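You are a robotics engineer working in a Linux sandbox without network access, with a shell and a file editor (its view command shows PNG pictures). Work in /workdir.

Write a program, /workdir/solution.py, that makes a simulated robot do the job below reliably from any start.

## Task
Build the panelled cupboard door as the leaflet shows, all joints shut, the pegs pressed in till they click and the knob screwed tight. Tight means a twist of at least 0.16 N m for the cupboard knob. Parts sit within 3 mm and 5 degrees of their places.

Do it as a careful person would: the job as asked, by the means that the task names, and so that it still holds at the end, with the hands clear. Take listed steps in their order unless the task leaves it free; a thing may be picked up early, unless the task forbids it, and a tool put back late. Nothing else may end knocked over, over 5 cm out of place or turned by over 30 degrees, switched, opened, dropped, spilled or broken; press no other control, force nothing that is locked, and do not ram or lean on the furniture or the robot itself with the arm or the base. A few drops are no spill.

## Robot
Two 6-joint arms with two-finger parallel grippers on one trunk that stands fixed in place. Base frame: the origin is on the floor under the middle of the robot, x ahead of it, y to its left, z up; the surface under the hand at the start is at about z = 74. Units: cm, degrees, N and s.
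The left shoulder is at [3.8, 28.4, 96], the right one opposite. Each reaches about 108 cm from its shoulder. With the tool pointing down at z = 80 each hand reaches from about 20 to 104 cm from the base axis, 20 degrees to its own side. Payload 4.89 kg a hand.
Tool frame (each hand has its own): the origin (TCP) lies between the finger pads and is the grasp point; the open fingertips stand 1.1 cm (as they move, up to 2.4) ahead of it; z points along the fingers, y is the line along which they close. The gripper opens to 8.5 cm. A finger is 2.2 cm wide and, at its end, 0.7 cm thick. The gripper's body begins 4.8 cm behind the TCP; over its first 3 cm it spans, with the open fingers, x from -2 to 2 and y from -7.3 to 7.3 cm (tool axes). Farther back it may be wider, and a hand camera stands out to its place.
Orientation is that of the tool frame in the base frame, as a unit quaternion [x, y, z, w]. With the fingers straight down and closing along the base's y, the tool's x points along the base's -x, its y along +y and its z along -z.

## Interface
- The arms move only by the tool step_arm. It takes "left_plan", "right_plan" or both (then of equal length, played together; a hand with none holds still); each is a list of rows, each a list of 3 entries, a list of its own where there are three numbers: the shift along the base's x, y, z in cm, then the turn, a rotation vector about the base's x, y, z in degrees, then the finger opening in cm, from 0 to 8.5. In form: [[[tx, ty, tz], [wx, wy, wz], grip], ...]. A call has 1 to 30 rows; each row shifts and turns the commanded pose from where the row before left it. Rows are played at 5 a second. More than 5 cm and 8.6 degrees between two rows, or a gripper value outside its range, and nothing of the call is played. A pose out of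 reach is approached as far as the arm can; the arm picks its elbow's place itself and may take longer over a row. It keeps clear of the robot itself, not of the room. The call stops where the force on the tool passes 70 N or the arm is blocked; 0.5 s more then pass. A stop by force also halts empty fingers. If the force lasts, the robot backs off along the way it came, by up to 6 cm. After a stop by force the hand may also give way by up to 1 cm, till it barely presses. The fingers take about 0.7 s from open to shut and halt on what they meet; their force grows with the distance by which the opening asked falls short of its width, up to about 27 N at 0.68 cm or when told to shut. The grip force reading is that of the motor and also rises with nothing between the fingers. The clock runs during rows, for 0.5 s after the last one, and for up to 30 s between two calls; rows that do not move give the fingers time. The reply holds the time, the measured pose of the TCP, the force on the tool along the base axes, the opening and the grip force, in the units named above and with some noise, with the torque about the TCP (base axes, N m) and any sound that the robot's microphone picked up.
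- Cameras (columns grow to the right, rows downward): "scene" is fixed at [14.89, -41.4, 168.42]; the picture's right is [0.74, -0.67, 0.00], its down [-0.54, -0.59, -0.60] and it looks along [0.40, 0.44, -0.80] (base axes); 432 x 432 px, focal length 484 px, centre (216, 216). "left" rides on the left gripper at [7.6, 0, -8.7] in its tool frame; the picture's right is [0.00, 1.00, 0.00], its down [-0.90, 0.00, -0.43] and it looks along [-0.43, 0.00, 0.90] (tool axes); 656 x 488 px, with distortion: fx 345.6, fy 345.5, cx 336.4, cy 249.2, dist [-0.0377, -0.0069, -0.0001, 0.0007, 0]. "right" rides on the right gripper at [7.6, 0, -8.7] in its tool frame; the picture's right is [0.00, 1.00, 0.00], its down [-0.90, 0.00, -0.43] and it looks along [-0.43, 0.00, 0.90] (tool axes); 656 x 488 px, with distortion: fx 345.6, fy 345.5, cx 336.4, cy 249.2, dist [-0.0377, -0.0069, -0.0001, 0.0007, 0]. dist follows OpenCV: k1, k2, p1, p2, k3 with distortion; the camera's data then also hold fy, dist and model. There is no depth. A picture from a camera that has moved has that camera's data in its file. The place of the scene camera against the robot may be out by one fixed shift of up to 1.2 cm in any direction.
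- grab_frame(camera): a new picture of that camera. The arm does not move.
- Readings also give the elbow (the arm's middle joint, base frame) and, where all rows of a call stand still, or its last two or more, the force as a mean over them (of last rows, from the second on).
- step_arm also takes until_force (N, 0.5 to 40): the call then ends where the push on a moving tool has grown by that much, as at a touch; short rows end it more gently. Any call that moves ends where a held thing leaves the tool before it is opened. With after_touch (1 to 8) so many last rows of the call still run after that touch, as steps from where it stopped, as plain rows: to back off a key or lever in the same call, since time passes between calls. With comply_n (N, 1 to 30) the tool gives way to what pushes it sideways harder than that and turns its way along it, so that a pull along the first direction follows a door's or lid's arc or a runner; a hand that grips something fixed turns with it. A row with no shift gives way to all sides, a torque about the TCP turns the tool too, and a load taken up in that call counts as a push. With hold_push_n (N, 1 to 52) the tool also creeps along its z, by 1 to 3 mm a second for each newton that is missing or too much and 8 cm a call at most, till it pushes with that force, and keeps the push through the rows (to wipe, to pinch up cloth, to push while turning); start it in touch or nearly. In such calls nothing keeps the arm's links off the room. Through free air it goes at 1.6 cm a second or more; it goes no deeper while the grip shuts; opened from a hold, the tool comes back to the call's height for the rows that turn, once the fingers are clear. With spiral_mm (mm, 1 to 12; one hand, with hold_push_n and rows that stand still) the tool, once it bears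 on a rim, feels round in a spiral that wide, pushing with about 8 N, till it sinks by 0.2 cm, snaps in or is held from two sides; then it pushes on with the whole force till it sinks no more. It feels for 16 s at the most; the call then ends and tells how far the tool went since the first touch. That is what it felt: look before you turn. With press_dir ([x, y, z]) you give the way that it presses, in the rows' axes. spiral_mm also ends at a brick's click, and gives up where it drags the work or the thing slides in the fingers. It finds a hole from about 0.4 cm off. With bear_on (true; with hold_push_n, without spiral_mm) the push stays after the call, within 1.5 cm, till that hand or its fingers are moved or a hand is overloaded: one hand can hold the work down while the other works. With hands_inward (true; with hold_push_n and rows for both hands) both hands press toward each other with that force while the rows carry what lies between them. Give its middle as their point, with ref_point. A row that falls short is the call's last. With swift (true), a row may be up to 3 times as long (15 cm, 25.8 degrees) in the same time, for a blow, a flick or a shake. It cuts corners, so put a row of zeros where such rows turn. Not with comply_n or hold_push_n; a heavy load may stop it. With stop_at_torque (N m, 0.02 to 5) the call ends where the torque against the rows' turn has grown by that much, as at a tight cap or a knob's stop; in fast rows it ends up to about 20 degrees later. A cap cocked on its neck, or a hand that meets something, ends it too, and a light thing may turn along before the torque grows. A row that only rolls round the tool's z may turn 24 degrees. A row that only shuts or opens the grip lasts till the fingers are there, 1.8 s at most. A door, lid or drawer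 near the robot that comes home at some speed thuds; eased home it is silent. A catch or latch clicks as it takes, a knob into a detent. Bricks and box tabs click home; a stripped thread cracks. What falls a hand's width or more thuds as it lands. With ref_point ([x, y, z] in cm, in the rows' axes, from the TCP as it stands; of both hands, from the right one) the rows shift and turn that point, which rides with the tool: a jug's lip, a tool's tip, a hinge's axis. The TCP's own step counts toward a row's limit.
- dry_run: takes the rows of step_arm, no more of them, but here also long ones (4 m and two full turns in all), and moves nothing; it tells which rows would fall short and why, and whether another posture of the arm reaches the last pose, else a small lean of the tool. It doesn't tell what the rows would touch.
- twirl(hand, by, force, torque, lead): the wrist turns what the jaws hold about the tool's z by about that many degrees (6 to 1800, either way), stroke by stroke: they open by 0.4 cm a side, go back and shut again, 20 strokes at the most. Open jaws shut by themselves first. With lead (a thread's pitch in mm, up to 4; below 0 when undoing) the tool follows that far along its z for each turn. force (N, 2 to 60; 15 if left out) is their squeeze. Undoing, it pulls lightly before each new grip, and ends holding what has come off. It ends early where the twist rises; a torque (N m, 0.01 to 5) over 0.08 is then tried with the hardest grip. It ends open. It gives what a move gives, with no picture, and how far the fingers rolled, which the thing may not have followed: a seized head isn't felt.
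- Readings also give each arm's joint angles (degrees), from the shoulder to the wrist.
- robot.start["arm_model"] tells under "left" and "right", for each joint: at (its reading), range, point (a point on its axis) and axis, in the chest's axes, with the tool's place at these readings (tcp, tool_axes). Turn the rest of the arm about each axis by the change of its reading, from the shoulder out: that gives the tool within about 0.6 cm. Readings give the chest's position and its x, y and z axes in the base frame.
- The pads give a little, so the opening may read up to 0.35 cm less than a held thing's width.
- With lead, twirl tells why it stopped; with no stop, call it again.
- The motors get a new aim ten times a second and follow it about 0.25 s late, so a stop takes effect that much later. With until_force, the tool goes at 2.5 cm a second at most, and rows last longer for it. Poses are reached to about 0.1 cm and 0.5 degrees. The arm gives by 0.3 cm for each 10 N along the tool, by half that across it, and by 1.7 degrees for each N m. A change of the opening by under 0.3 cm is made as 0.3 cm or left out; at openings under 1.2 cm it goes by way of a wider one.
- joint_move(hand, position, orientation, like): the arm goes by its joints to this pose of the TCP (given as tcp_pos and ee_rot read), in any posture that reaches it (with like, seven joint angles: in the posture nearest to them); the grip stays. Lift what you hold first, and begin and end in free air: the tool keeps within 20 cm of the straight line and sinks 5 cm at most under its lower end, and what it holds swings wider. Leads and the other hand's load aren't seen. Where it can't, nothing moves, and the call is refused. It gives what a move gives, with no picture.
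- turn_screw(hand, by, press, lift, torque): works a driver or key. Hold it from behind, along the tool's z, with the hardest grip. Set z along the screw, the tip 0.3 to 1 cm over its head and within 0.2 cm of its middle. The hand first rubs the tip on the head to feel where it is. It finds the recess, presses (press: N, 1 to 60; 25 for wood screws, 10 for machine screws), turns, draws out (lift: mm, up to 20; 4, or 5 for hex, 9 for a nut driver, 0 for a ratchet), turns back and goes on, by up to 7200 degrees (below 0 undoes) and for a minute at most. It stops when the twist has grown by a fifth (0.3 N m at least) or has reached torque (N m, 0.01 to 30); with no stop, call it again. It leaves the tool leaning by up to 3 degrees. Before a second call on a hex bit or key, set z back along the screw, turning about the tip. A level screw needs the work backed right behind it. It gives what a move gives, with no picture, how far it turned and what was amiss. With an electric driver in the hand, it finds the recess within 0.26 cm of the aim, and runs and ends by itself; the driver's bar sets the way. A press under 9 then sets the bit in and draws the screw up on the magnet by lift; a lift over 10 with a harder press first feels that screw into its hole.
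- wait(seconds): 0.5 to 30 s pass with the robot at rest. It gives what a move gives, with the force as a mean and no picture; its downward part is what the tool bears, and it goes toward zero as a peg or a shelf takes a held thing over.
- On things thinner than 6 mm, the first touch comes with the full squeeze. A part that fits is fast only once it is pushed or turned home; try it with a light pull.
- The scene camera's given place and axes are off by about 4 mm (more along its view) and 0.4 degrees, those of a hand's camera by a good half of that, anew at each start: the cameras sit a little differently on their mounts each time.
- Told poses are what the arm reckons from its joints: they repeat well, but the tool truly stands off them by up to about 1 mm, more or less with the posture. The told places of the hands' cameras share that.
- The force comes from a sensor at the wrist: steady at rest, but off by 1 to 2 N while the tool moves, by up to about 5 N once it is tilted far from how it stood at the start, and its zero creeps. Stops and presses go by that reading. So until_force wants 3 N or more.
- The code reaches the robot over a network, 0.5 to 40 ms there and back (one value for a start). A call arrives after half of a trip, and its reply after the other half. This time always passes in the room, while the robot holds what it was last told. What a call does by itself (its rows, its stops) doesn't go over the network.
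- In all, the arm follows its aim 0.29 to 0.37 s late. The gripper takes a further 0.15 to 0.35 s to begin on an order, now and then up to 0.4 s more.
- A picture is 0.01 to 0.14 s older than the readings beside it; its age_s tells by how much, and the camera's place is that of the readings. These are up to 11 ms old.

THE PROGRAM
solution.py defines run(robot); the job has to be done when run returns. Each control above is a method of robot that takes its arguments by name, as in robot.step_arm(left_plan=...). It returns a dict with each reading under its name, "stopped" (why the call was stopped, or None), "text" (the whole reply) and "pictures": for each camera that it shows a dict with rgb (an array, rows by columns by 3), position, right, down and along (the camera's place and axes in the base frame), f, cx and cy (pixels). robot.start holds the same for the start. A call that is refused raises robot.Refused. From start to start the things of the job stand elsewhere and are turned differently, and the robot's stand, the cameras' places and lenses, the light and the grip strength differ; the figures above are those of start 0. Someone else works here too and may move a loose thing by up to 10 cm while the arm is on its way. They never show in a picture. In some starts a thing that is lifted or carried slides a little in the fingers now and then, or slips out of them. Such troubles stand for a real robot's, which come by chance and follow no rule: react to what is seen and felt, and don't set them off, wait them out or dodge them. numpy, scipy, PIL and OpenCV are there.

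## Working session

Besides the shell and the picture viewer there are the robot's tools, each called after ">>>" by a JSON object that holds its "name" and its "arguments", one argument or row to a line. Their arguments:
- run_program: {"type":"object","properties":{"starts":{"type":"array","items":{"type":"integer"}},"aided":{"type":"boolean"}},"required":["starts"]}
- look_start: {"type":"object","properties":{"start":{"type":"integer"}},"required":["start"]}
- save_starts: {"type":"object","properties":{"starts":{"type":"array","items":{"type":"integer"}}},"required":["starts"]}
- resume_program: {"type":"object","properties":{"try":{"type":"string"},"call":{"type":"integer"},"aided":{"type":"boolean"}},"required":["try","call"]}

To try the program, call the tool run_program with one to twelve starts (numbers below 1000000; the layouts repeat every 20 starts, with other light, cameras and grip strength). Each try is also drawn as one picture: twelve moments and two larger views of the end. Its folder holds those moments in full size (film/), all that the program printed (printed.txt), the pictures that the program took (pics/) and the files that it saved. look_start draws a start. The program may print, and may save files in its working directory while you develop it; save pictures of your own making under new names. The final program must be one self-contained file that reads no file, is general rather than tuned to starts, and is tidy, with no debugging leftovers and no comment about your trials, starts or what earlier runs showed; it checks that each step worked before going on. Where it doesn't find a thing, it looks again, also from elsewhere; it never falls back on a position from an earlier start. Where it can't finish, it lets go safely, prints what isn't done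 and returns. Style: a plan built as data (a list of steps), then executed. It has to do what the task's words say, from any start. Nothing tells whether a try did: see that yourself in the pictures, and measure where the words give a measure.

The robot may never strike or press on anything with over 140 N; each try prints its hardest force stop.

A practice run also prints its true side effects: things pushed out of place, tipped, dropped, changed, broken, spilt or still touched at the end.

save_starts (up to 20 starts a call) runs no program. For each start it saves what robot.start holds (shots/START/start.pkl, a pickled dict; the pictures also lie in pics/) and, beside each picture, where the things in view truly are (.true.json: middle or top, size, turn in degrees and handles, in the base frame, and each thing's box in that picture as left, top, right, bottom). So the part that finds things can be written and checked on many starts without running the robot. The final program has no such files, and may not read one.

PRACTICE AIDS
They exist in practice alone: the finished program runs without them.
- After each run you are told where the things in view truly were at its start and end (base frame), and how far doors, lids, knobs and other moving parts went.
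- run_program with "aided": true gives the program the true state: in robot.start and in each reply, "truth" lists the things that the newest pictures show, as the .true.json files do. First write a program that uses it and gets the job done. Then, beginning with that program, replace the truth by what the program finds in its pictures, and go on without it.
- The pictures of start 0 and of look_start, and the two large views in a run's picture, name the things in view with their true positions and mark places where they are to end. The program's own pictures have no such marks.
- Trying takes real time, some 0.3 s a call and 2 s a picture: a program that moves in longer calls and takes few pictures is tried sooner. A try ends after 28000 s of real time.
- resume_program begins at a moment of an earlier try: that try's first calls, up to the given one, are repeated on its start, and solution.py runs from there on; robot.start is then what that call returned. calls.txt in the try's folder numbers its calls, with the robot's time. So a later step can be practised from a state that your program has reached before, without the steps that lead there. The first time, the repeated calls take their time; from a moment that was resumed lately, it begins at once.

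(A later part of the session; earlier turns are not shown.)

```bash
cd /workdir; cat src/30_find.py src/35_fit.py
```

```text
def grid(xs, ys, z):
    x, y = np.meshgrid(xs, ys, indexing='ij')
    return np.dstack([x, y, np.full(x.shape, z)])


class Chart:
    """The views' colours on a level plane, seen from above: the median over the views that show a cell."""

    def __init__(self, views, bounds, height, cell=.4):
        self.cell = cell
        self.points = grid(np.arange(*bounds[0], cell), np.arange(*bounds[1], cell), TABLE + height)
        layers, shown = map(np.array, zip(*(view.sample(view.tint, self.points) for view in views)))
        layers = np.sort(np.where(shown[..., None], layers, 9), 0)
        count = shown.sum(0)[None, ..., None]
        self.tint = sum(np.take_along_axis(layers, np.maximum(count - k, 0) // 2, 0)[0] for k in (0, 1)) / 2
        self.shown = shown.any(0).astype(np.float32)

    def like(self, colour, spread=(.28, .07, .07)):
        return np.exp(-.5 * (((self.tint - colour) / spread) ** 2).sum(-1)).astype(np.float32) * self.shown

    def match(self, kind, likeness, yaws=range(0, 180, 5), prior=0):
        """The pose at which the kind's outline best encloses alike cells and no more, and its score up to 1."""
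        reach = int((np.hypot(*kind.half) + 1.6) / self.cell)
        steps = np.arange(-reach, reach + 1) * self.cell
        best = (-9, None)
        for yaw in yaws:
            distance = outside(kind, grid(steps, steps, 0) @ turn(yaw))
            means = []
            for kernel in (np.clip(.5 - distance / self.cell, 0, 1), (distance > .5) & (distance < 1.6)):
                kernel = (kernel / kernel.sum()).astype(np.float32)
                total, seen = (cv2.filter2D(layer, -1, kernel, borderType=cv2.BORDER_CONSTANT)
                               for layer in (likeness, self.shown))
                means.append(total / np.maximum(seen, .6))
            score = means[0] - means[1] + prior
            peak = np.unravel_index(score.argmax(), score.shape)
            if score[peak] > best[0]:
                best = (float(score[peak]), np.append(self.points[peak][:2], yaw))
        return best


def outside(kind, local):
    """How far points lie outside the kind's plan; negative inside."""
    x, y = abs(local[..., 0]), abs(local[..., 1])
    if kind.symmetry == ROUND:
        return np.hypot(x, y) - kind.half[0]
    return np.min([np.maximum(x - box[0], y - box[1]) for box in kind.boxes], 0)


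def find_batten(views):
    """The pale bar that runs across the table with the white leaflet right behind it."""
    chart = Chart(views, ((50, 115), (-50, 50)), 1.8, 1 / 3)
    white = ((chart.tint[..., 0] > .4) & (chart.tint[..., 1:].sum(-1) < 0)).astype(np.float32)
    backed = cv2.blur(np.roll(white, -12, 0) - np.roll(white, 6, 0), (100, 3))
    score, pose = chart.match(BATTEN, chart.like(BATTEN.colour, (.35, .07, .08)), range(84, 97, 2), .4 * backed)
    return pose if score > .4 else None


def find_table(views, batten):
    """The table top's bounds, ((front, back), (right, left)), measured outward from the batten."""
    chart = Chart(views, ((batten[0] - 50, batten[0] + 35), (batten[1] - 65, batten[1] + 65)), 0, .5)
    wooden = chart.tint[..., 1:].sum(-1) > .1
    bare = (chart.like((0, 0, 0), (.3, .04, .05)) - .35) * chart.shown * ~wooden
    x, y = chart.points[:, 0, 0] - batten[0], chart.points[0, :, 1] - batten[1]

    def edge(profile, at, way):
        order = np.flatnonzero(at * way > 0)[::way]
        return at[order[np.cumsum(profile[order]).argmax()]]

    sides = [edge(bare[(x > -30) & (x < 15)].sum(0), y, way) for way in (-1, 1)]
    flanks = (y > sides[0]) & (y < sides[1]) & (abs(y) > 30)
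    return np.array([[edge(bare[:, flanks].sum(1), x, way) for way in (-1, 1)], sides]) + batten[:2, None]


def find_leaflet(views, batten):
    """The corners of the wedge that the leaflet fills, from the white strip at its foot behind the batten."""
    chart = Chart(views, ((batten[0] + 3.5, batten[0] + 5.5), (batten[1] - 45, batten[1] + 45)), 2, .5)
    white = ((chart.tint[..., 0] > .4) * chart.shown).mean(0)
    middle = chart.points[0, np.convolve(white, np.ones(84), 'same').argmax(), 1]
    profile = ((1, 0), (3, 2), (20.5, 27), (22, 27), (22, 0))
    return np.array([(batten[0] + x, middle + y, TABLE + z) for x, z in profile for y in (-22, 22)])


BLOOM = .035  # how far beyond its true place a bright edge shows


def outline(kind):
    """Points on the kind's level edges, and at each the way in which the picture should turn darker."""
    points, ways = [], []
    for *half, bottom, top in kind.boxes:
        for axis, sign, z in itertools.product((0, 1), (1, -1), (bottom, top)):
            run = half[1 - axis] - .3
            way = np.eye(3)[axis] * sign
            for along in np.linspace(-run, run, int(run * 4) + 2):
                points.append(way * half[axis] + np.eye(3)[1 - axis] * along + (0, 0, z))
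                ways.append(way)
    for *centre, radius in kind.holes:
        for way in (turn(angle)[:, 0] for angle in range(0, 360, 20)):
            points.append(centre + way * radius)
            ways.append(-way)
    return np.array(points), np.array(ways)


def covered(points, eye, things):
    """Which points lie in or behind one of the things, given as (kind, pose)."""
    hidden = np.zeros(len(points), bool)
    for kind, pose in things:
        start = to_local(pose, points)
        ray = to_local(pose, eye) - start + 1e-9
        for x, y, bottom, top in kind.boxes:
            cuts = (np.array([(-x, -y, bottom - .01), (x, y, top + .01)])[:, None] - start) / ray
            hidden |= np.maximum(cuts.min(0).max(1), 0) < cuts.max(0).min(1)
    return hidden


class Edges:
    """How sharply one view turns darker across a part's expected edges, where no other part lies before or behind."""

    def __init__(self, view, kind, pose, others, span):
        self.view = view
        local, ways = outline(kind)
        local = local + ways * BLOOM
        points, across = to_world(pose, local), ways @ turn(pose[2]).T
        self.pixel = np.linalg.norm(points.mean(0) - view.position) / view.focal[0]
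        self.steps = np.arange(-int(span / self.pixel) * 2 - 8, int(span / self.pixel) * 2 + 9) * self.pixel / 2
        values, shown = view.sample(view.red, points[:, None] + across[:, None] * self.steps[:, None])
        beside = points + across * .15 + np.outer(local[:, 2] > 0, (0, 0, .03))
        sight = beside - view.position
        depth = np.minimum(np.where((sight * across).sum(1) < 0, .3, 1.05), local[:, 2])
        backdrop = beside - sight * (depth / sight[:, 2])[:, None]
        keep = (shown[:, abs(self.steps) < 3 * self.pixel].all(1) & ~covered(beside, view.position, [(kind, pose)])
                & ~covered(backdrop, view.position, others))
        drop = -np.gradient(values, axis=1) * 2 / (values + 15)
        self.strength = (np.tanh(np.maximum(drop, 0) / .15) * shown)[keep]
        self.local, self.ways, self.points, self.across = local[keep], ways[keep], points[keep], across[keep]

    def score(self, moves):
        """The summed strength for each small move (dx, dy, dyaw) of the part in its own axes."""
        lever = np.radians(self.local[:, 0] * self.ways[:, 1] - self.local[:, 1] * self.ways[:, 0])
        shift = moves @ np.column_stack([self.ways[:, :2], lever]).T
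        index = np.clip(np.rint((shift - self.steps[0]) * 2 / self.pixel), 0, len(self.steps) - 1).astype(int)
        return self.strength[np.arange(len(self.local)), index].sum(1)

    def lock(self):
        """Notes where in the picture the nearest real edge runs, and how clear it is."""
        near = self.strength * np.exp(-.5 * (self.steps / self.pixel / 2.5) ** 2)
        peak = self.steps[near.argmax(1)]
        mass = (self.strength * (abs(self.steps - peak[:, None]) < 2.1 * self.pixel)) ** 3 + 1e-12
        shift = mass @ self.steps / mass.sum(1)
        self.weight = near.max(1)
        self.found = self.view.project(self.points + self.across * shift[:, None])
        tangent = self.view.project(self.points + np.cross(self.across, (0, 0, .05))) - self.view.project(self.points)
        self.normal = tangent[:, ::-1] * (1, -1) / np.linalg.norm(tangent, axis=1, keepdims=True)

    def misfit(self, pose):
        """In pixels, for each point."""
        return ((self.view.project(to_world(pose, self.local)) - self.found) * self.normal).sum(1)

    def cost(self, pose):
        return np.arctan(self.misfit(pose) / 1.4) * self.weight


def edges_in(views, kind, pose, others, span):
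    return [e for e in (Edges(view, kind, pose, others, span) for view in views) if len(e.local) > 12]


def fit(kind, pose, views, others=(), span=.8):
    """Refines a pose by the part's edges. Gives it with the share of the shown edge points that agree: the
    lesser of that on its long sides and that on its ends and holes."""
    edges = edges_in(views, kind, pose, others, 2 * span)
    if not edges:
        return pose, 0
    steps = np.linspace(-span, span, 17)
    moves = corners(steps, steps, np.degrees(steps[::2] / np.hypot(*kind.half)))
    pose = compose(pose, moves[sum(e.score(moves) for e in edges).argmax()])
    for _ in range(3):
        edges = edges_in(views, kind, pose, others, 0)
        if not edges:
            return pose, 0
        for e in edges:
            e.lock()
        start = pose
        pose = least_squares(lambda p: np.concatenate([e.cost(p) for e in edges] + [(p - start) * .5]), start).x
    agrees = np.concatenate([(abs(e.misfit(pose)) < 1.7) & (e.weight > .2) for e in edges])
    on_side = np.concatenate([abs(e.ways[:, 1]) == 1 for e in edges])
    return pose, min(agrees[group].sum() / (group.sum() + 4) for group in (on_side, ~on_side))


def calibrate(views, things):
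    """The camera's true mount, from views of resting things with the wrist turned all round; None where
    the views do not agree on it."""
    mount, poses = np.zeros(6), np.array([pose for _, pose in things])

    def cost(values, soft):
        for view in views:
            view.set_mount(values[:6])
        now = values[6:].reshape(-1, 3)
        errors = [e.misfit(now[i]) * e.weight / 3 if soft else e.cost(now[i]) for i, e in edges]
        return np.concatenate(errors + [values[:6] * 3, (now - poses).ravel() * .1])

    for first in (True, False, False):
        edges, agreeing = [], set()
        for (i, (kind, _)), view in itertools.product(enumerate(things), views):
            others = things[:i] + things[i + 1:]
            pose, share = fit(kind, poses[i], [view], others, .9 if first else .2)
            for e in edges_in([view], kind, pose, others, 0):
                if share > .45 and len(e.local) > 60:
                    e.lock()
                    edges.append((i, e))
                    if np.linalg.norm((pose - poses[i])[:2]) < .08:
                        agreeing.add(view)
        values = least_squares(cost, np.append(mount, poses), args=(first,)).x
        cost(values, first)
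        mount, poses = values[:6], values[6:].reshape(-1, 3)
    return mount if len(agreeing) >= .7 * len(views) else None


KNOB_PROFILE = np.array([(1.1, 3.2), (1.47, 2.8), (1.35, 1.6), (.9, 0)])  # radius, height


def knob_scores(views, places):
    """For each place, how evenly a standing knob shows there: two sharp rings, an outline darker than the table
    and a greyer top."""
    ways = np.array([turn(angle)[:, 0] for angle in range(0, 360, 24)])
    total, count = np.zeros((2, len(places), len(ways)))
    for view in views:
        light = np.minimum(view.tint[..., 0], .5)
        warmth = np.minimum(cv2.GaussianBlur(view.tint[..., 1] + view.tint[..., 2], (0, 0), 1.5), .05)
        seen = np.flatnonzero(view.sample(light, places + (0, 0, 2.8))[1])

        def drop(image, first, second):
            return view.sample(image, first)[0] - view.sample(image, second)[0]

        for chunk in np.array_split(seen, len(seen) // 9000 + 1):
            feet, rays = places[chunk, None], places[chunk] - view.position
            slope = rays @ ways.T / (-rays[:, 2:] - 2.8)
            widest = KNOB_PROFILE[(KNOB_PROFILE[:, 0] + slope[..., None] * KNOB_PROFILE[:, 1]).argmax(-1)]
            rim = feet + ways * widest[..., :1] + widest[..., 1:] * (0, 0, 1)
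            pixel = ways * np.linalg.norm(rays, axis=1)[:, None, None] / view.focal[0]
            rings = [feet + ways * radius + (0, 0, height) for radius, height in KNOB_PROFILE[:2]]
            signs = [np.linalg.norm(drop(view.log, ring + pixel, ring - pixel), axis=-1) for ring in rings]
            signs += [drop(light, rim + ways * .3, rim - ways * .15),
                      drop(warmth, rim + ways * .7, feet + ways * .8 + (0, 0, 3))]
            shown = view.sample(light, rim + ways * .3)[1]
            total[chunk] += np.tanh(np.array(signs) / .15).mean(0) * shown
            count[chunk] += shown
    scores = total / (count + .3)
    return scores.mean(1) - scores.std(1) / 2


def find_knob(views, bounds, things):
    """The best place for the knob within bounds and clear of the things, and its score up to 1."""
    for cell in (.25, .05):
        places = grid(np.arange(*bounds[0], cell), np.arange(*bounds[1], cell), TABLE).reshape(-1, 3)
        for kind, pose in things:
            places = places[outside(kind, to_local(pose, places)) > 1]
        if not len(places):
            return 0, None
        scores = knob_scores(views, places)
        best = places[scores.argmax(), :2]
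        bounds = best[:, None] + (-.4, .4)
    return scores.max(), np.append(best, 0)


def best_trace(view, lines, near, yaws):
    """Where near a place the picture best shows edges along some lines: a score up to 1 and the pose."""
    points, steps, found = [], [], []
    for a, b in (pair for line in lines for pair in zip(line, line[1:])):
        count = int(np.linalg.norm(b - a) / .3) + 1
        points += [a + (b - a) * (i + .5) / count for i in range(count)]
        steps += [np.cross(b - a, (0, 0, .07)) / np.linalg.norm((b - a)[:2])] * count
    places = grid(*(np.arange(-2, 2, .08) + near[:2, None]), TABLE).reshape(-1, 1, 3)
    for yaw in yaws:
        spots, across = places + points @ turn(yaw).T, steps @ turn(yaw).T
        scores = (view.change(spots, across) - view.change(spots, np.cross(across, (0, 0, 1)))).mean(1)
        found.append((scores.max(), np.append(places[scores.argmax(), 0, :2], yaw)))
    return max(found, key=lambda option: option[0])


def knob_attitude(view, near):
    """How the knob rests, by a picture taken straight above it: its kind, a score up to 1 and its pose."""
    top, head, bore, foot = ([turn(angle)[:, 0] * radius + (0, 0, height) for angle in range(0, 361, 20)]
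                             for radius, height in (*KNOB_PROFILE[:2], (.3, 3.2), (.95, 3.2)))
    flank = np.array([(1.6, 0, 2), (1.6, 1, 1.5), (.2, 1, 1.5), (0, 1.47, 1.5),
                      (-1.2, 1.47, 1.5), (-1.6, 1.1, 1.5), (-1.6, 0, 2.4)])
    standing = UPENDED_KNOB, *best_trace(view, (bore, foot), near, (0,))
    if standing[1] < .36:
        standing = KNOB, *best_trace(view, (top, head), near, (0,))
    lying = LYING_KNOB, *best_trace(view, (flank, flank * (1, -1, 1)), near, range(0, 360, 8))
    return max(standing, lying, key=lambda option: option[1])


# A peg is (middle, axis from tip to head). Its outline has rows of (way along the axis, radius, direction in the
# picture), first for its two flanks, then for its head and its tapered tip.
PEG_OUTLINE = np.array([(along, .45, angle) for angle in (0, 180) for along in (-1.3, -.6, .1, .8, 1.5, 2)]
                       + [(2.15, .44, angle) for angle in (50, 90, 130)]
                       + [(-2, .33, -20), (-2.15, .27, -90), (-2, .33, 200)])


def peg_edges(views, pegs):
    """For each peg and each point of its outline, how sharply the views change across it, up to 1."""
    middles, axes = pegs[:, None, 0], pegs[:, None, 1]
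    along, radius, angle = PEG_OUTLINE.T[..., None]
    c, s = np.cos(np.radians(angle)), np.sin(np.radians(angle))
    total = count = 0
    for view in views:
        rays = middles - view.position
        pixel = np.linalg.norm(rays, axis=-1, keepdims=True) / view.focal[0]
        side = unit(np.cross(axes, rays))
        ahead, squash = np.cross(unit(rays), side), (axes * unit(rays)).sum(-1, keepdims=True) ** 2
        outward = (c * side + s * squash * ahead) / np.sqrt(c * c + s * s * squash + 1e-4)
        points = middles + axes * along + radius * outward
        across, onward = (view.change(points, way * pixel) for way in (c * side + s * ahead, c * ahead - s * side))
        shown = view.sample(view.red, points)[1]
        total, count = total + (across - .3 * onward) * shown, count + shown
    return total / (count + .3)


def peg_colour(views, points):
    tints, shown = map(np.array, zip(*(view.sample(view.tint, points) for view in views)))
    likeness = np.exp(-.5 * (((tints - (.55, .07, .2)) / (.45, .065, .085)) ** 2).sum(-1))
    return (likeness * shown).sum(0) / (shown.sum(0) + .3)


def peg_belief(views, pegs):
    """For each peg, how well the weakest of its flanks and its pair of ends shows, with a share for its colour."""
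    *flanks, ends = (part.mean(1) for part in np.split(peg_edges(views, pegs), 3, 1))
    colour = peg_colour(views, pegs[:, :1] + pegs[:, 1:] * [[-.8], [.5], [1.9]]).mean(1)
    return np.min([*flanks, ends + .1], 0) + colour / 2


def tops(points, things, margin=0):
    """For each box of the things and each point, the level of the box's top if it lies under the point, else 0."""
    return np.array([top * (abs(to_local(pose, points)[:, :2]) < (x + margin, y + margin)).all(1)
                     for kind, pose in things for x, y, _, top in kind.boxes])


def resting_pegs(bounds, things):
    """Pegs that stand, lie or sit in a hole within bounds, on whatever is there; by attitude and place."""
    feet = grid(*(np.arange(low, high, .25) for low, high in bounds), TABLE).reshape(-1, 3)
    feet[:, 2] += tops(feet, things).max(0)
    attitudes = [(2.15, (0, 0, 1)), (.95, (0, 0, 1))] + [(.45, turn(yaw)[:, 0]) for yaw in range(0, 180, 15)]
    return [np.stack([feet + (0, 0, height), 0 * feet + axis], 1) for height, axis in attitudes]


def likely_pegs(views, bounds, things, known):
    """Yields the places that look most like a peg, the best first, away from the known places."""
    pegs = np.vstack([row[peg_colour(views, row[:, 0]) > .15] for row in resting_pegs(bounds, things)])
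    beliefs = np.concatenate([peg_belief(views, part) for part in np.array_split(pegs, len(pegs) // 5000 + 1)])
    for place in known:
        beliefs[np.linalg.norm(pegs[:, 0, :2] - place[:2], axis=1) < .8] = 0
    while len(pegs) and beliefs.max() > 0:
        place = pegs[beliefs.argmax(), 0] * (1, 1, 0)
        beliefs[np.linalg.norm(pegs[:, 0, :2] - place[:2], axis=1) < 2] = 0
        yield place


def fit_peg(views, bounds, things):
    """The peg that close views show best about some bounds: the belief in it, its tilt, its level and its pose.
    A panel's recess looks much like a peg that lies in it, so such a peg is believed less."""
    pegs, random = np.vstack(resting_pegs(bounds, things)), np.random.default_rng(0)
    for spread in (.25, .15, .1, .06, .04, .02):
        pegs = np.repeat(pegs[np.argsort(peg_edges(views, pegs).mean(1))[-30:]], 50, 0)
        pegs += random.normal(0, spread, pegs.shape) * [[1], [.5]]
        pegs[::2, 1] *= np.where(pegs[::2, 1, 2:] < .6, -1, 1)
        pegs[:, 1] = unit(pegs[:, 1])
    middle, axis = best = pegs[peg_edges(views, pegs).mean(1).argmax()]
    seen = np.degrees(np.arccos(axis[2]))
    below = tops(middle + np.outer((-1.5, 0, 1.5), axis), things, .6).ravel()
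    tilts = (0,) if seen < 10 else (90,) if abs(seen - 90) < 8 else (90, seen) if abs(seen - 90) < 15 else (seen,)
    misfit, tilt, level = min((abs(peg_kind(tilt, level).middle[2] - middle[2]), tilt, level)
                              for tilt in tilts for level in {*below, SOCKET * (tilt == 0)})
    like_recess = tilt == 90 and level == PANEL.boxes[1][3]
    belief = peg_belief(views, best[None])[0] - max(misfit - .3, 0) / 4 - .15 * like_recess
    if tilt % 90:
        level = max(middle[2] - peg_kind(tilt, 0).middle[2], 0)
    return belief, tilt, level, np.append(middle[:2], np.degrees(np.arctan2(-axis[1], -axis[0])))


def groove_depth(view, pose, side, others):
    """How much darker the middle of a rail's side is than its upper lip; None where the view does not show it."""
    lip, slot = (to_world(pose, corners(np.linspace(-5, 5, 15), (2 * side,), zs)).reshape(15, -1, 3)
                 for zs in ((2, 2.2), (1.2, 1.4, 1.6)))
    light = np.log(view.rgb[..., 0] + 5)
    (upper, _), (lower, shown) = view.sample(light, lip), view.sample(light, slot)
    shown = shown.all(1) & ~covered(slot[:, 0] + turn(pose[2])[:, 1] * side * .1, view.position, others)
    return np.median((upper.mean(1) - lower.mean(1))[shown]) if shown.sum() > 5 else None


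def paleness(views, pose):
    """Lower for the dark rail than for the end rails."""
    points = to_world(pose, corners(np.linspace(-5, 5, 11), (-1, 0, 1), (THICK,)))
    tints = np.vstack([values[shown] for values, shown in (view.sample(view.tint, points) for view in views)])
    return np.median(tints, 0) @ (.3, -.3, 1)


def stud_is_bare(view, pose):
    """Whether the knob stile's wood shows round the stud."""
    points = to_world(pose, corners(STUD[0] + np.array([-.6, .6]), STUD[1] + np.array([-.6, .6]), (THICK,)))
    return np.median(view.sample(view.tint, points)[0][:, 1:].sum(1)) > .22


def brassiness(views, pose):
    """How much yellower a stile is at the stud's place than beside it."""
    levels = []
    for view in views:
        points = to_world(pose, [(STUD[0] + x, STUD[1], THICK + .6) for x in (0, -2, 2)])
        yellow, shown = view.sample(view.tint[..., 2] - view.tint[..., 1], points)
        if shown.all():
            levels.append(yellow[0] - yellow[1:].mean())
    return np.mean(levels or [0])
```

```bash
cd /workdir; cat src/40_arm.py src/50_bench.py
```

```text
# ---------------------------------------------------------------- the arms
# A tool pose is (x, y, z, yaw, lean). At yaw 0 the camera is on the robot's side of the fingers; a lean tips
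# the fingers away from the camera, about the line along which they close.

def rotation(tool):
    c, s = np.cos(np.radians(tool[4])), np.sin(np.radians(tool[4]))
    return turn(tool[3]) @ np.array([[-c, 0, s], [0, 1, 0], [-s, 0, -c]])


def raised(tool, height):
    return tool + (0, 0, height, 0, 0)


@functools.lru_cache(None)
def hand_spheres(opening):
    """Spheres (x, y, z, radius) in the tool frame that outline the fingers, their links, the camera and the body."""
    parts = [corners(np.linspace(-1.1, 1.1, 5), np.outer((1, -1), (opening / 2, opening / 2 + thick)).ravel(),
                     (fingertip(opening) - depth,))
             for depth, thick in ((0, .75), (.7, .98), (1.4, 1.23), (2.2, 1.5), (3, 2.1), (3.9, 2.7))]
    parts += [corners((-2, 0, 2), np.linspace(-7.3, 7.3, 15), (-4.8,)),
              corners(np.linspace(4, 11, 7), np.linspace(-3, 3, 6), (-7,)), corners((11,), (-3, 0, 3), (-10, -13))]
    return np.vstack([np.pad(np.vstack(parts), ((0, 0), (0, 1))), [(0, 0, z, 4.5) for z in (-9.5, -12, -16, -20)]])


class Posture:
    """How an arm stands at a tool pose: its stretch from the shoulder, its last joint's roll and its wrist."""

    def __init__(self, side, tool):
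        axes, shoulder = rotation(tool), np.array([6, 42 * side, 96])
        wrist = tool[:3] - 24.2 * axes[:, 2]
        x, y, _ = wrist - shoulder
        heading = np.degrees(np.arctan2(y, x) + side * np.arcsin(13.4 / max(np.hypot(x, y), 14)))
        ahead, across, _ = turn(heading).T
        link = np.cross(axes[:, 2], across)
        knuckle = wrist - 10 * link / np.linalg.norm(link)
        self.stretch = np.hypot((knuckle - shoulder) @ ahead, knuckle[2] - shoulder[2])
        self.roll = np.degrees(np.arctan2(-link @ axes[:, 1], -link @ axes[:, 0]))
        self.yaw = heading + self.roll + wrap(tool[3] - heading - self.roll)
        self.spheres = np.column_stack([[wrist, knuckle, knuckle + 13.4 * side * across], [6] * 3])
        self.possible = (20 < self.stretch < 81 and abs(self.roll) < 168 and side * tool[1] > -36
                         and -72 < tool[4] < 37 and knuckle[2] > TABLE + 8)


class Arm:
    def __init__(self, robot, name):
        self.robot, self.name, self.side = robot, name, SIDE[name]
        self.reply = robot.start
        self.opening = 8.5
        self.mount = np.zeros(6)
        self.clicks = 0
        self.rest = np.array([50, 52 * self.side, 104, 0, 0])

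    def reading(self, name):
        return self.reply[f'{self.name}_{name}']

    @property
    def axes(self):
        return Rotation.from_quat(self.reading('ee_rot')).as_matrix()

    @property
    def tool(self):
        _, closing, pointing = self.axes.T
        yaw = np.degrees(np.arctan2(-closing[0], closing[1]))
        lean = np.degrees(np.arctan2(pointing @ turn(yaw)[:, 0], -pointing[2]))
        return np.array([*self.reading('tcp_pos'), yaw, lean])

    def call(self, control, **arguments):
        """Runs a control of the robot and gives the reason for which it stopped, if any."""
        try:
            self.reply = getattr(self.robot, control)(**arguments)
        except self.robot.Refused as refusal:
            raise Trouble(f'the robot refused {control}: {refusal}')
        self.clicks += bool(re.search('snap|click', str(self.reply.get('heard'))))
        return self.reply['stopped']

    def play(self, rows, **options):
        """Plays rows of (shift, turn). Tells whether they ended at the force that until_force asks for."""
        plan = [[list(map(float, shift)), list(map(float, twist)), float(self.opening)] for shift, twist in rows]
        for first in range(0, len(plan), 30):
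            stopped = self.call('step_arm', **{f'{self.name}_plan': plan[first:first + 30]}, **options)
            if stopped and 'as much as was asked' in stopped:
                return True
            if stopped:
                raise Trouble(stopped)
        return False

    def line(self, start, goal, pace):
        """Tool poses a row apart from start to goal, turning the way round that the wrist allows."""
        start, goal = (np.array([*tool[:3], Posture(self.side, tool).yaw, tool[4]]) for tool in (start, goal))
        count = max(np.linalg.norm((goal - start)[:3]) / pace, np.linalg.norm((goal - start)[3:]) / 7.5)
        return np.linspace(start, goal, int(count) + 2)

    def rows(self, goal, pace):
        line = self.line(self.tool, goal, pace)
        axes = Rotation.from_matrix([self.axes] + [rotation(tool) for tool in line[1:]])
        return list(zip(np.diff(line[:, :3], axis=0), (axes[1:] * axes[:-1].inv()).as_rotvec(degrees=True)))

    def move(self, goal, within=.5):
        """Goes straight to a tool pose through free air, and corrects what is left over."""
        for _ in range(3):
            self.play(self.rows(goal, 4 if self.opening else 3) + [STILL])
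            miss = np.linalg.norm((self.tool - goal)[:3])
            if miss < within:
                return
        if miss > .5:
            raise Trouble(f'the {self.name} hand stays {miss:.1f} cm short of its aim')

    def rise(self):
        self.move(raised(self.tool, max(TABLE + 12 - self.tool[2], 0)))

    def touch(self, goal, force, pace=.5):
        """Feels its way toward a tool pose. Tells whether it met something."""
        return self.play(self.rows(goal, pace), until_force=force)

    def jaws(self, opening):
        self.opening = opening
        self.play([STILL])

    def holds(self, width):
        return -.45 < self.reading('opening') - width < .3

    def view(self):
        picture = self.robot.grab_frame(camera=self.name)['pictures'][self.name]
        return View(picture, self.reading('opening'), self.mount)


# ---------------------------------------------------------------- what is known of the table

@dataclass(frozen=True)
class Grip:
    """A way to hold a thing: by which arm, where along it and how deep, how turned and how wide opened for it."""
    arm: Arm
    kind: Kind
    shift: float
    flip: float
    lean: float
    floor: float
    slack: float

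    @property
    def opening(self):
        return self.kind.width + self.slack

    def tool(self, pose):
        c, s = np.cos(np.radians(self.lean)), np.sin(np.radians(self.lean))
        tip = fingertip(self.kind.width)
        x, y, yaw = compose(compose(pose, (self.shift, 0, self.flip)), ((.6 - tip) * s, 0, 0))
        return np.array([x, y, TABLE + self.floor + tip * c + 1.1 * abs(s), yaw, self.lean])

    def leaving(self, after):
        """The same hold once the tool has tipped and raised the thing so that it rests as the kind after."""
        lean = self.lean + (self.kind.tilt - after.tilt) * (1 if self.flip else -1)
        plain = replace(self, kind=after, shift=0, lean=lean, floor=0, slack=RELEASE)
        now, then = self.tool((0, 0, 0)), plain.tool((0, 0, 0))
        shift, _, floor = after.middle - then[:3] - rotation(then) @ rotation(now).T @ (self.kind.middle - now[:3])
        return replace(plain, shift=shift, floor=floor)


def rim(kind):
    """Points round a kind's plan, at the height of its foot."""
    return np.unique(outline(kind)[0][::3] * (1, 1, 0), axis=0) + (0, 0, kind.boxes[0][2])


def spacing(thing, kind, pose):
    """How far a thing lies from the plan of a kind at a pose; negative where they overlap."""
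    return outside(kind, to_local(pose, to_world(thing.pose, rim(thing.kind)))).min()


def alike(kind, pose):
    return [pose + (0, 0, angle) for angle in range(0, 360, kind.symmetry)]


class Bench:
    """The things on the table, and the room that they leave."""

    def __init__(self, robot):
        self.arms = [Arm(robot, name) for name in SIDE]
        self.active = self.arms[0]
        self.hinge, self.knob_stile = Thing('hinge stile', STILE), Thing('knob stile', STILE)
        self.batten, self.block, self.knob = Thing('batten', BATTEN), Thing('peg block', BLOCK), Thing('knob', KNOB)
        self.things = [self.batten, self.hinge, self.knob_stile, Thing('panel', PANEL), Thing('panel', PANEL),
                       self.block, Thing('dark rail', DARK_RAIL), Thing('end rail', RAIL), Thing('end rail', RAIL),
                       self.knob]
        self.pegs = [Thing('peg', PEG, base=self.block, place=spot) for spot in PEG_SPOTS]
        self.table = self.leaflet = self.site = self.held = self.inspector = None
        self.surveys = self.block_yaw = 0
        self.done = set()

    @property
    def door(self):
        return compose(self.hinge.pose, (0, -2.2, -90)) if self.hinge.slot else self.site

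    def loose(self):
        return [thing for thing in self.things if not (thing.slot or thing.base or thing in (self.batten, self.block))]

    def built(self):
        return [thing for thing in self.things if thing.slot]

    def arms_near(self, thing):
        return sorted(self.arms, key=lambda arm: -arm.side * thing.pose[1])

    def lag(self, part, slot):
        """A part's pose against its slot, in the door's axes; the yaw as far as the part's symmetry tells."""
        off = relative(self.door, part.pose) - slot.place
        return np.append(off[:2], wrap(off[2], part.kind.symmetry))

    def solids(self, *skip):
        """The resting things, as (kind, pose)."""
        skip += self.held[:1] if self.held else ()
        return [(thing.kind, thing.pose) for thing in self.things + self.pegs
                if thing.pose is not None and thing not in skip]

    def clearance(self, spheres, solids):
        """The least gap between some spheres and the wall behind the table, the leaflet or the solids."""
        points, faces = spheres[:, :3], self.leaflet.equations
        gaps = [self.table[0, 1] + 3 - points[:, 0], (points @ faces[:, :3].T + faces[:, 3]).max(1)]
        for kind, pose in solids:
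            local = abs(to_local(pose, points))
            gaps += [(local - (x, y, top)).max(1) for x, y, _, top in kind.boxes]
        return (np.min(gaps, 0) - spheres[:, 3]).min()

    def room(self, arm, tool, opening, solids, load=()):
        """The least gap between the hand at a tool pose and all else; far below 0 where the arm cannot stand so."""
        posture = Posture(arm.side, tool)
        if not posture.possible:
            return -np.inf
        spheres = np.vstack([hand_spheres(opening), *load])
        spheres[:, :3] = spheres[:, :3] @ rotation(tool).T + tool[:3]
        return self.clearance(np.vstack([spheres, posture.spheres]), solids)

    def strain(self, arm, tool, opening, solids):
        """How awkward a tool pose is; infinite where it cannot be taken."""
        above = Posture(arm.side, raised(tool, HOVER))
        gap = self.room(arm, tool, opening, solids) if above.possible else -1
        if gap < .05:
            return np.inf
        return (6 * max(.8 - gap, 0) + max(above.stretch - 77, 0) + max(-arm.side * tool[1], 0) / 10
                + abs(above.roll) / 90 + max(tool[4] - 15, 0) / 5)

    def choose_grip(self, thing, start, goals, after=None, **limits):
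        """The easiest grip that takes a thing from the start to one of the goals, given as (cost, pose), where it
        may rest as another kind. Gives it with the poses at which it takes and leaves the thing, or None.
        Limits override those of the thing's kind."""
        kind, solids = replace(thing.kind, **limits), self.solids(thing)
        after = after or kind
        ends = ([(0, pose) for pose in alike(kind, start)],
                [(cost, pose) for cost, goal in goals for pose in alike(after, goal)])
        options = itertools.product(self.arms, kind.shifts, (0, 180) if kind.symmetry == 360 else (0,),
                                    range(-kind.lean, kind.lean + 1, 5), kind.floors, (1.6, .8, RELEASE))
        grips = [Grip(arm, kind, *option) for arm, *option in options]

        def fuss(grip):
            return (abs(grip.lean) / 4 + abs(grip.shift) / 2 + 3 * (grip.floor - kind.floors[0]) + 1.5 / grip.slack ** 2
                    + 1.5 * (grip.arm is not self.active))

        best = np.inf, None
        for grip in sorted(grips, key=fuss):
            total, chosen = fuss(grip), []
            for end, hold in zip(ends, (grip, grip.leaving(after))):
                least, where = best[0] - total, None
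                for cost, pose in end:
                    if cost < least and hold.floor > (-.5 if hold.kind.tilt else 0):
                        cost += self.strain(hold.arm, hold.tool(pose), hold.opening, solids)
                        if cost < least:
                            least, where = cost, pose
                if where is None:
                    break
                total += least
                chosen.append(where)
            else:
                best = total, (grip, *chosen)
        return best[1]

    def vantage(self, arm, pose, aim):
        """A clear tool pose, turned like the flat pose, that has it at the aim in the tool frame, or None."""
        for lean in (0, 10, 20, -10):
            tool = np.array([*to_world(pose, (0, 0, 2)), pose[2], lean])
            tool[:3] -= rotation(tool) @ aim
            if self.room(arm, tool, 8.5, self.solids()) > 1:
                return tool

    def route(self, arm, goal, load):
        """Waypoints to a tool pose: straight, else by way of a height, else also backing off from the leaflet."""
        if self.leaflet is None:
            return [goal]
        up, over = (np.maximum(tool, (0, -999, TABLE + 12, -999, -999)) for tool in (arm.tool, goal))
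        backs = [np.minimum(tool, (self.batten.pose[0] - 22, 999, 999, 999, 999)) for tool in (up, over)]
        solids = self.solids()

        def gap(way):
            return min(1.2, *(self.room(arm, tool, arm.opening, solids, load)
                              for a, b in zip([arm.tool] + way, way) for tool in arm.line(a, b, 2)[1:]))

        return max([[goal], [up, over, goal], [up, *backs, over, goal]], key=gap)

    def lane(self, slot, part, margin):
        """The box that a part sweeps on its way into a slot, as (kind, pose)."""
        x, y = abs(turn(slot.place[2])[:2, :2]) @ part.kind.half
        box = Kind(((x + slot.lane / 2 + margin, y + margin, 0, THICK),))
        return box, compose(self.door, (slot.place[0] - slot.lane / 2, slot.place[1], 0))

    def in_the_way(self, slot, part):
        lane = self.lane(slot, part, 2)
        return [thing for thing in self.loose() if thing is not part and spacing(thing, *lane) < 0]

    def free_spots(self, thing, near):
        """Places for a thing off the door's ground and clear of all else, as (cost, pose), the best first."""
        cells = grid(*(np.arange(low, high, .5) for low, high in self.table), TABLE)
        ground = Kind(((17.5, 18, 0, 0),)), compose(self.door, (-17.5, 0, 0))
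        low, high = self.leaflet.min_bound[:2], self.leaflet.max_bound[:2]
        gaps = [outside(kind, to_local(pose, cells)) for kind, pose in self.solids(thing) + [ground]]
        gaps += [np.maximum(low - cells[..., :2], cells[..., :2] - high).max(-1) - 2,
                 np.minimum(cells[..., :2] - self.table[:, 0], self.table[:, 1] - cells[..., :2]).min(-1)]
        gaps = np.min(gaps, 0)
        centres = np.argwhere(gaps[::3, ::3] > thing.kind.half[1]) * 3
        spots = []
        for yaw in range(0, min(thing.kind.symmetry, 180), 15):
            index = np.rint(centres[:, None] + (rim(thing.kind) @ turn(yaw).T)[:, :2] * 2).astype(int)
            gap = gaps[tuple(np.clip(index, 0, np.array(gaps.shape) - 1).T)].min(0)
            places = cells[tuple(centres.T)][:, :2]
            costs = (np.linalg.norm(places - near[:2], axis=1) / 8 + 2 * np.maximum(3 - gap, 0)
                     + np.maximum(places[:, 0] - 75, 0) / 3)
            spots += [(costs[i], np.append(places[i], yaw + flip)) for i in np.argsort(costs + 99 * (gap < 1))[:25:3]
                      for flip in range(0, thing.kind.symmetry, 180) if gap[i] >= 1]
        return sorted(spots, key=lambda spot: spot[0])[:60]

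    def choose_site(self):
        """Where along the batten to build: by the hinge stile if it lies there, and clear of the peg block."""
        face = compose(self.batten.pose, (0, .8, -90))
        lying = relative(face, self.hinge.pose)

        def cost(shift):
            x, y, _ = to_local(compose(face, (0, shift, 0)), to_world(self.block.pose, rim(BLOCK))).T
            gap = np.min([np.maximum(-27 - x, abs(y) - 15.5), np.maximum(-33.5 - x, abs(y) - 11.2)])
            return 10 * max(3 - gap, 0) + abs(shift - lying[1] * (lying[0] > -8)) / 2 + abs(shift) / 4

        self.site = compose(face, (0, min(np.arange(-4.5, 4.6, .1), key=cost), 0))
```

```bash
cd /workdir; cat src/60_handling.py
```

```text
# ---------------------------------------------------------------- looking and handling

class Workshop(Bench):
    """Looks at the things and moves them, one arm at a time while the other rests."""

    def travel(self, arm, goal, opening=None):
        if arm is not self.active:
            self.travel(self.active, self.active.rest)
            self.active = arm
        if opening is not None:
            arm.opening = opening
        load = []
        if self.held:
            thing, grip, pose = self.held
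            tool = grip.tool(pose)
            load = [np.pad((to_world(pose, rim(thing.kind)) - tool[:3]) @ rotation(tool), ((0, 0), (0, 1)))]
        for tool in self.route(arm, goal, load):
            if np.abs(wrap(tool - arm.tool)).max() > .6:
                arm.move(tool)
        if opening is not None and abs(arm.reading('opening') - opening) > .3:
            arm.jaws(opening)
        if self.held and not arm.holds(self.held[0].kind.width):
            raise Trouble(f'the {self.held[0].name} has left the fingers')

    def view(self, arm):
        view = arm.view()
        if self.table is None:
            view.set_tint(grid(np.arange(58, 86), np.arange(-40, 41), TABLE))
            return view
        bare = grid(*(np.arange(low, high) for low, high in self.table), TABLE).reshape(-1, 3)
        bare = bare[((bare < self.leaflet.min_bound) | (bare > self.leaflet.max_bound)).any(1)]
        view.set_tint(bare[~covered(bare, view.position, self.solids())])
        return view

    def measure(self, thing, views):
        """Where the views show a thing that is near its last place; None if they do not."""
        if thing is self.knob:
            score, pose = find_knob(views, thing.pose[:2, None] + (-1.5, 1.5), [])
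            return pose if score > (.28 if len(views) == 1 else .47) else None
        pose, share = fit(thing.kind, thing.pose, views, self.solids(thing))
        return pose if share > .3 else None

    def locate(self, arm, thing, views=None):
        """Updates a thing's place from a new picture, or from the given ones."""
        views = views or [self.view(arm)]
        pose = self.measure(thing, views)
        if pose is None:
            raise Trouble(f'the {thing.name} is not seen where it lay')
        thing.place = pose
        return views[0]

    def survey(self):
        """Looks over the whole table, each time from other places, and finds the parts that are not where they lay."""
        sway = np.array([(0, 0, 0, 0, 0), (-3, 4, -2, 10, 0), (1, -4, -4, -10, 0)][self.surveys % 3])
        self.surveys += 1
        self.inspector = None
        views = []
        for arm in sorted(self.arms, key=lambda arm: arm is not self.active):
            for x, y, z, lean in ((56, 11, 114, -10), (74, 11, 112, 0), (74, 42, 112, 0), (56, 42, 114, -10)):
                self.travel(arm, sway + (x, 4 + y * arm.side, z, 0, lean), 8.5)
                views.append(self.view(arm))
        if self.site is None:
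            self.find_fixtures(views)
        whole, views = views, [view.without(self.leaflet.points) for view in views]
        for thing in self.things[1:]:
            if thing.place is not None and thing.base is None:
                thing.place = self.measure(thing, views)
        for kind, height, mark in ((STILE, 2.7, brassiness), (PANEL, 2, None), (BLOCK, 2, None), (RAIL, 2.4, paleness)):
            lost = [thing for thing in self.things if thing.place is None and thing.kind.boxes == kind.boxes]
            if lost:
                self.find_parts(views, lost, height, mark)
        if self.knob.place is None:
            score, pose = find_knob(views, self.table + (1, -1), self.solids())
            if score < .4:
                raise Trouble('the knob is not found')
            self.knob.place = pose
        return whole

    def find_fixtures(self, views):
        batten = find_batten(views)
        if batten is None:
            raise Trouble('the batten is not found')
        self.batten.place = fit(BATTEN, batten, views)[0]
        self.table, self.leaflet = find_table(views, batten), ConvexHull(find_leaflet(views, batten))

    def find_parts(self, views, lost, height, mark):
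        """Finds parts of one shape, and tells them apart by a mark that rises from the first to the last."""
        kind = lost[-1].kind
        chart = Chart(views, self.table + (-2, 2), height)
        likeness = np.max([chart.like(thing.kind.colour) for thing in lost], 0)
        solids, poses = self.solids(), []
        for thing in lost:
            for taken, pose in solids:
                likeness *= outside(taken, to_local(pose, chart.points)) > .5
            score, pose = chart.match(kind, likeness, prior=-1. * (chart.points[..., 0] > self.table[0, 1] - 1.5))
            pose, share = max((fit(kind, pose + (0, 0, flip), views, solids) for flip in (0, 180)),
                              key=lambda found: found[1])
            if score < .2 or share < .25:
                raise Trouble(f'the {thing.name} is not found')
            poses.append(pose)
            solids.append((kind, pose))
        if kind is BLOCK:
            poses[0][2] = self.block_yaw = self.block_yaw + wrap(poses[0][2] - self.block_yaw, 180)
        for thing, pose in zip(lost, sorted(poses, key=lambda pose: mark(views, pose)) if mark else poses):
            thing.place, thing.groove_seen = pose, False

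    def unseat(self, part):
        """Notes that a part no longer sits in the door."""
        self.done.discard(part.slot.name)
        part.slot = None
        if part is self.knob_stile:
            for inner in self.built():
                inner.place, inner.base = inner.pose, None

    def find_groove(self, rail):
        """Looks at an end rail's sides, and turns its pose so that the groove is on its +y side."""
        depths = {}
        for side, arm in itertools.product((1, -1), self.arms_near(rail)):
            tool = self.vantage(arm, rail.pose - (0, 0, 90 * side), (-3.5, 0, 7))
            if tool is None or side in depths or max(depths.values(), default=0) > .3:
                continue
            self.travel(arm, tool, 0)
            depth = groove_depth(self.locate(arm, rail), rail.pose, side, self.solids(rail))
            if depth is not None:
                depths[side] = depth
        if sum(side * (depth - .17) for side, depth in depths.items()) < 0:
            rail.place = rail.place + (0, 0, 180)
        rail.groove_seen = len(depths) == 2 or max(depths.values(), default=0) > .3

    def inspect(self, arm):
        """Looks at the door from above. Parts that are seen off their places count as not built in."""
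        tool = self.vantage(arm, compose(self.door, (-12, 0, 0)), (1.9, 0, 19))
        if tool is None:
            raise Trouble('the door cannot be looked at from above')
        self.travel(arm, tool, 8.5)
        views = [self.view(arm)]
        for part in self.built():
            if part.base is None:
                self.locate(arm, part, views)
        self.inspector = arm
        if self.knob.base and stud_is_bare(views[0], self.knob_stile.pose):
            self.knob.kind, self.knob.base, self.knob.place = KNOB, None, None
            self.done -= {'knob set', 'knob tight'}
            raise Trouble('the knob is not on its stud')
        for part in self.built():
            if (abs(self.lag(part, part.slot)) > (.3, .6, 4)).any():
                self.unseat(part)
        if self.built() == [self.hinge] and (abs(relative(self.site, self.door)) > (.5, 3, 2)).any():
            self.unseat(self.hinge)

    def approach(self, thing, grip, pose):
        """Hovers over a thing and looks at it anew, unless it has fallen and was just examined. The poses are the
        thing's own or, where it is symmetric, alike."""
        turned = relative(thing.pose, pose)
        self.travel(grip.arm, raised(grip.tool(pose), HOVER), 8.5)
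        if not thing.kind.tilt and (thing.base or thing) in self.things:
            self.locate(grip.arm, thing.base or thing)
        return compose(thing.pose, turned)

    def grasp(self, thing, grip, pose):
        """From above a thing, comes down round it and closes the fingers."""
        arm = grip.arm
        arm.opening = grip.opening
        arm.move(raised(grip.tool(pose), HOVER - 1.5), .08)
        if arm.touch(grip.tool(pose), 6) and arm.tool[2] - grip.tool(pose)[2] > .3:
            raise Trouble(f'the fingers met something on their way down to the {thing.name}')
        self.held = thing, grip, None
        arm.jaws(0)
        if not arm.holds(thing.kind.width):
            raise Trouble(f'the fingers shut to {arm.reading("opening")} cm, which is not the {thing.name}')

    def lift(self, thing, grip, pose):
        pose = self.approach(thing, grip, pose)
        self.grasp(thing, grip, pose)
        self.held = thing, grip, pose
        grip.arm.move(raised(grip.tool(pose), HOVER))

    def lower(self, grip, pose):
        """Lowers the held thing at a pose till it rests. Gives how far above its level that is."""
        tool = grip.tool(pose)
        self.travel(grip.arm, raised(tool, HOVER))
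        grip.arm.touch(raised(tool, 1), 5)
        for force in (4, 12):
            grip.arm.touch(raised(tool, -.8), force, .2)
            if grip.arm.tool[2] - tool[2] < 1:
                break
        return grip.arm.tool[2] - tool[2]

    def let_go(self):
        (thing, grip, _), self.held = self.held, None
        grip.arm.jaws(max(grip.arm.reading('opening'), thing.kind.width + RELEASE))
        grip.arm.move(raised(grip.arm.tool, HOVER))

    def carry(self, thing, grip, start, goal):
        self.lift(thing, grip, start)
        if self.lower(grip, goal) > 1:
            raise Trouble(f'something lies where the {thing.name} was to be set down')
        thing.place = goal
        self.let_go()
        self.locate(grip.arm, thing)

    def park(self, thing, onward=None, **limits):
        """Moves a thing off the door's ground; with an onward pose, to where one grip can take it on to that."""
        if thing is self.knob:
            self.right_knob()
        spots = self.free_spots(thing, thing.pose if onward is None else onward)
        if onward is not None:
            handy = (spot for spot in spots if self.choose_grip(thing, spot[1], [(0, onward)], **limits))
            spots = list(itertools.islice(handy, 16))
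        choice = self.choose_grip(thing, thing.pose, spots)
        if choice is None:
            raise Trouble(f'there is no way to move the {thing.name} aside')
        self.carry(thing, *choice)

    def way_to(self, thing, goal, **limits):
        """A grip that takes a thing to the goal, if need be after moving it or its nearest neighbour."""
        if not self.choose_grip(thing, thing.pose, [(0, thing.pose)]):
            others = [other for other in self.loose() if other is not thing]
            if others:
                self.park(min(others, key=lambda other: spacing(thing, other.kind, other.pose)))
        if not self.choose_grip(thing, thing.pose, [(0, goal)], **limits):
            self.park(thing, goal, **limits)
        choice = self.choose_grip(thing, thing.pose, [(0, goal)], **limits)
        if choice is None:
            raise Trouble(f'no grip takes the {thing.name} to its place')
        return choice

    def tip(self, thing, *kinds):
        """Sets a fallen thing down on a free and handy spot, as the first of the kinds that one grip can make of it.
        Tells whether there was such a grip."""
        spots = [(np.linalg.norm((spot - thing.pose)[:2]) / 8, spot * (1, 1, 0))
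                 for near in corners((50, 65), (-40, -25, 25, 40), (0,))
                 for _, spot in self.free_spots(thing, near)[:1]]
        for after in kinds:
            if choice := self.choose_grip(thing, thing.pose, spots, after):
                grip, start, goal = choice
                self.lift(thing, grip, start)
                self.lower(grip.leaving(after), goal)
                thing.kind, thing.place = after, goal
                self.let_go()
                return True
        return False

    def look_down(self, thing):
        """A picture from straight above a thing."""
        for height, yaw, arm in itertools.product((8, 14), (0, 45, -45, 90, -90, 135, -135), self.arms_near(thing)):
            tool = self.vantage(arm, np.append(thing.pose[:2], yaw), (7, 0, height))
            if tool is not None:
                self.travel(arm, tool, 8.5)
                return self.view(arm)
        raise Trouble(f'the {thing.name} cannot be looked at from above')

    def right_knob(self):
        """Looks how the knob rests, and turns it over till it stands on its foot."""
        knob = self.knob
        for _ in range(6):
            kind, score, pose = knob_attitude(self.look_down(knob), knob.pose)
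            if score < .3:
                raise Trouble('the knob is not seen where it lay')
            knob.kind, knob.place = kind, pose
            if kind is KNOB:
                return
            if not self.tip(knob, KNOB if kind is LYING_KNOB else replace(LYING_KNOB, symmetry=ROUND), kind):
                break
        raise Trouble('the knob does not stand up')

    def examine(self, peg, reach):
        """Looks from three sides whether a peg is within reach of its place, and notes where and how it rests."""
        near, views = peg.pose[:2], []
        for yaw in (-80, 0, 80):
            for arm in self.arms_near(peg):
                if (tool := self.vantage(arm, np.append(near, yaw), (0, 0, 9))) is not None:
                    self.travel(arm, tool, 8.5)
                    views.append(self.view(arm))
                    break
        if len(views) > 1:
            belief, tilt, level, pose = fit_peg(views, near[:, None] + (-reach, reach), self.solids(*self.pegs))
            others = [other.pose for other in self.pegs if other is not peg and other.place is not None]
            if belief > .66 and all(np.linalg.norm((pose - other)[:2]) > .8 for other in others):
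                if tilt or peg.base is None or np.linalg.norm(pose[:2] - near) > .4:
                    peg.kind, peg.base, peg.place = peg_kind(tilt, level), None, pose
                return True
        peg.base = peg.place = None
        return False

    def find_pegs(self, views):
        """Looks whether the loose pegs are where they were, and searches the likeliest places for the others."""
        for peg in self.pegs:
            if peg.place is not None and peg.kind is not PRESSED_PEG:
                self.examine(peg, .4 if peg.base else 1.5)
        known = [peg.pose for peg in self.pegs if peg.place is not None]
        places = itertools.islice(likely_pegs(views, self.table, self.solids(*self.pegs), known), 30)
        for peg in self.pegs:
            while peg.place is None and (place := next(places, None)) is not None:
                peg.place = place
                self.examine(peg, 1.5)

    def right_peg(self, peg):
        """Stands a fallen peg on its tip, if a hand can get at it."""
        for _ in range(4):
            fallen = peg.place is not None and peg.kind.tilt
            if not (fallen and (self.tip(peg, STANDING_PEG, LYING_PEG) or self.take_endwise(peg))):
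                return
            if not self.examine(peg, 2.5):
                raise Trouble('the peg is not seen where it was set down')

    def take_endwise(self, peg):
        """Moves a peg that lies on the table close along a side, holding it by its ends. Tells whether it can."""
        kind, place = peg.kind, peg.place
        for angle, endwise in ENDWISE_PEGS.items():
            peg.kind, peg.place = endwise, place + (0, 0, angle)
            if kind.boxes == LYING_PEG.boxes and self.tip(peg, endwise):
                return True
        peg.kind, peg.place = kind, place
        return False

    def secure(self):
        """Puts back what is still held, or else sets it down on the spot; then lets go and lifts the hand."""
        arm = self.active
        if self.held:
            thing, grip, pose = self.held
            if pose is not None and arm.holds(thing.kind.width):
                try:
                    arm.rise()
                    self.lower(grip, pose)
                except Trouble:
                    arm.touch(raised(arm.tool, TABLE - arm.tool[2]), 5)
            self.let_go()
        arm.rise()

    def take_stock(self):
        """After a trouble, frees the hand and looks where everything now is."""
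        self.secure()
        views = self.survey()
        if self.hinge.slot:
            self.inspect(self.active)
        if self.knob_stile.slot:
            self.find_pegs(views)
```

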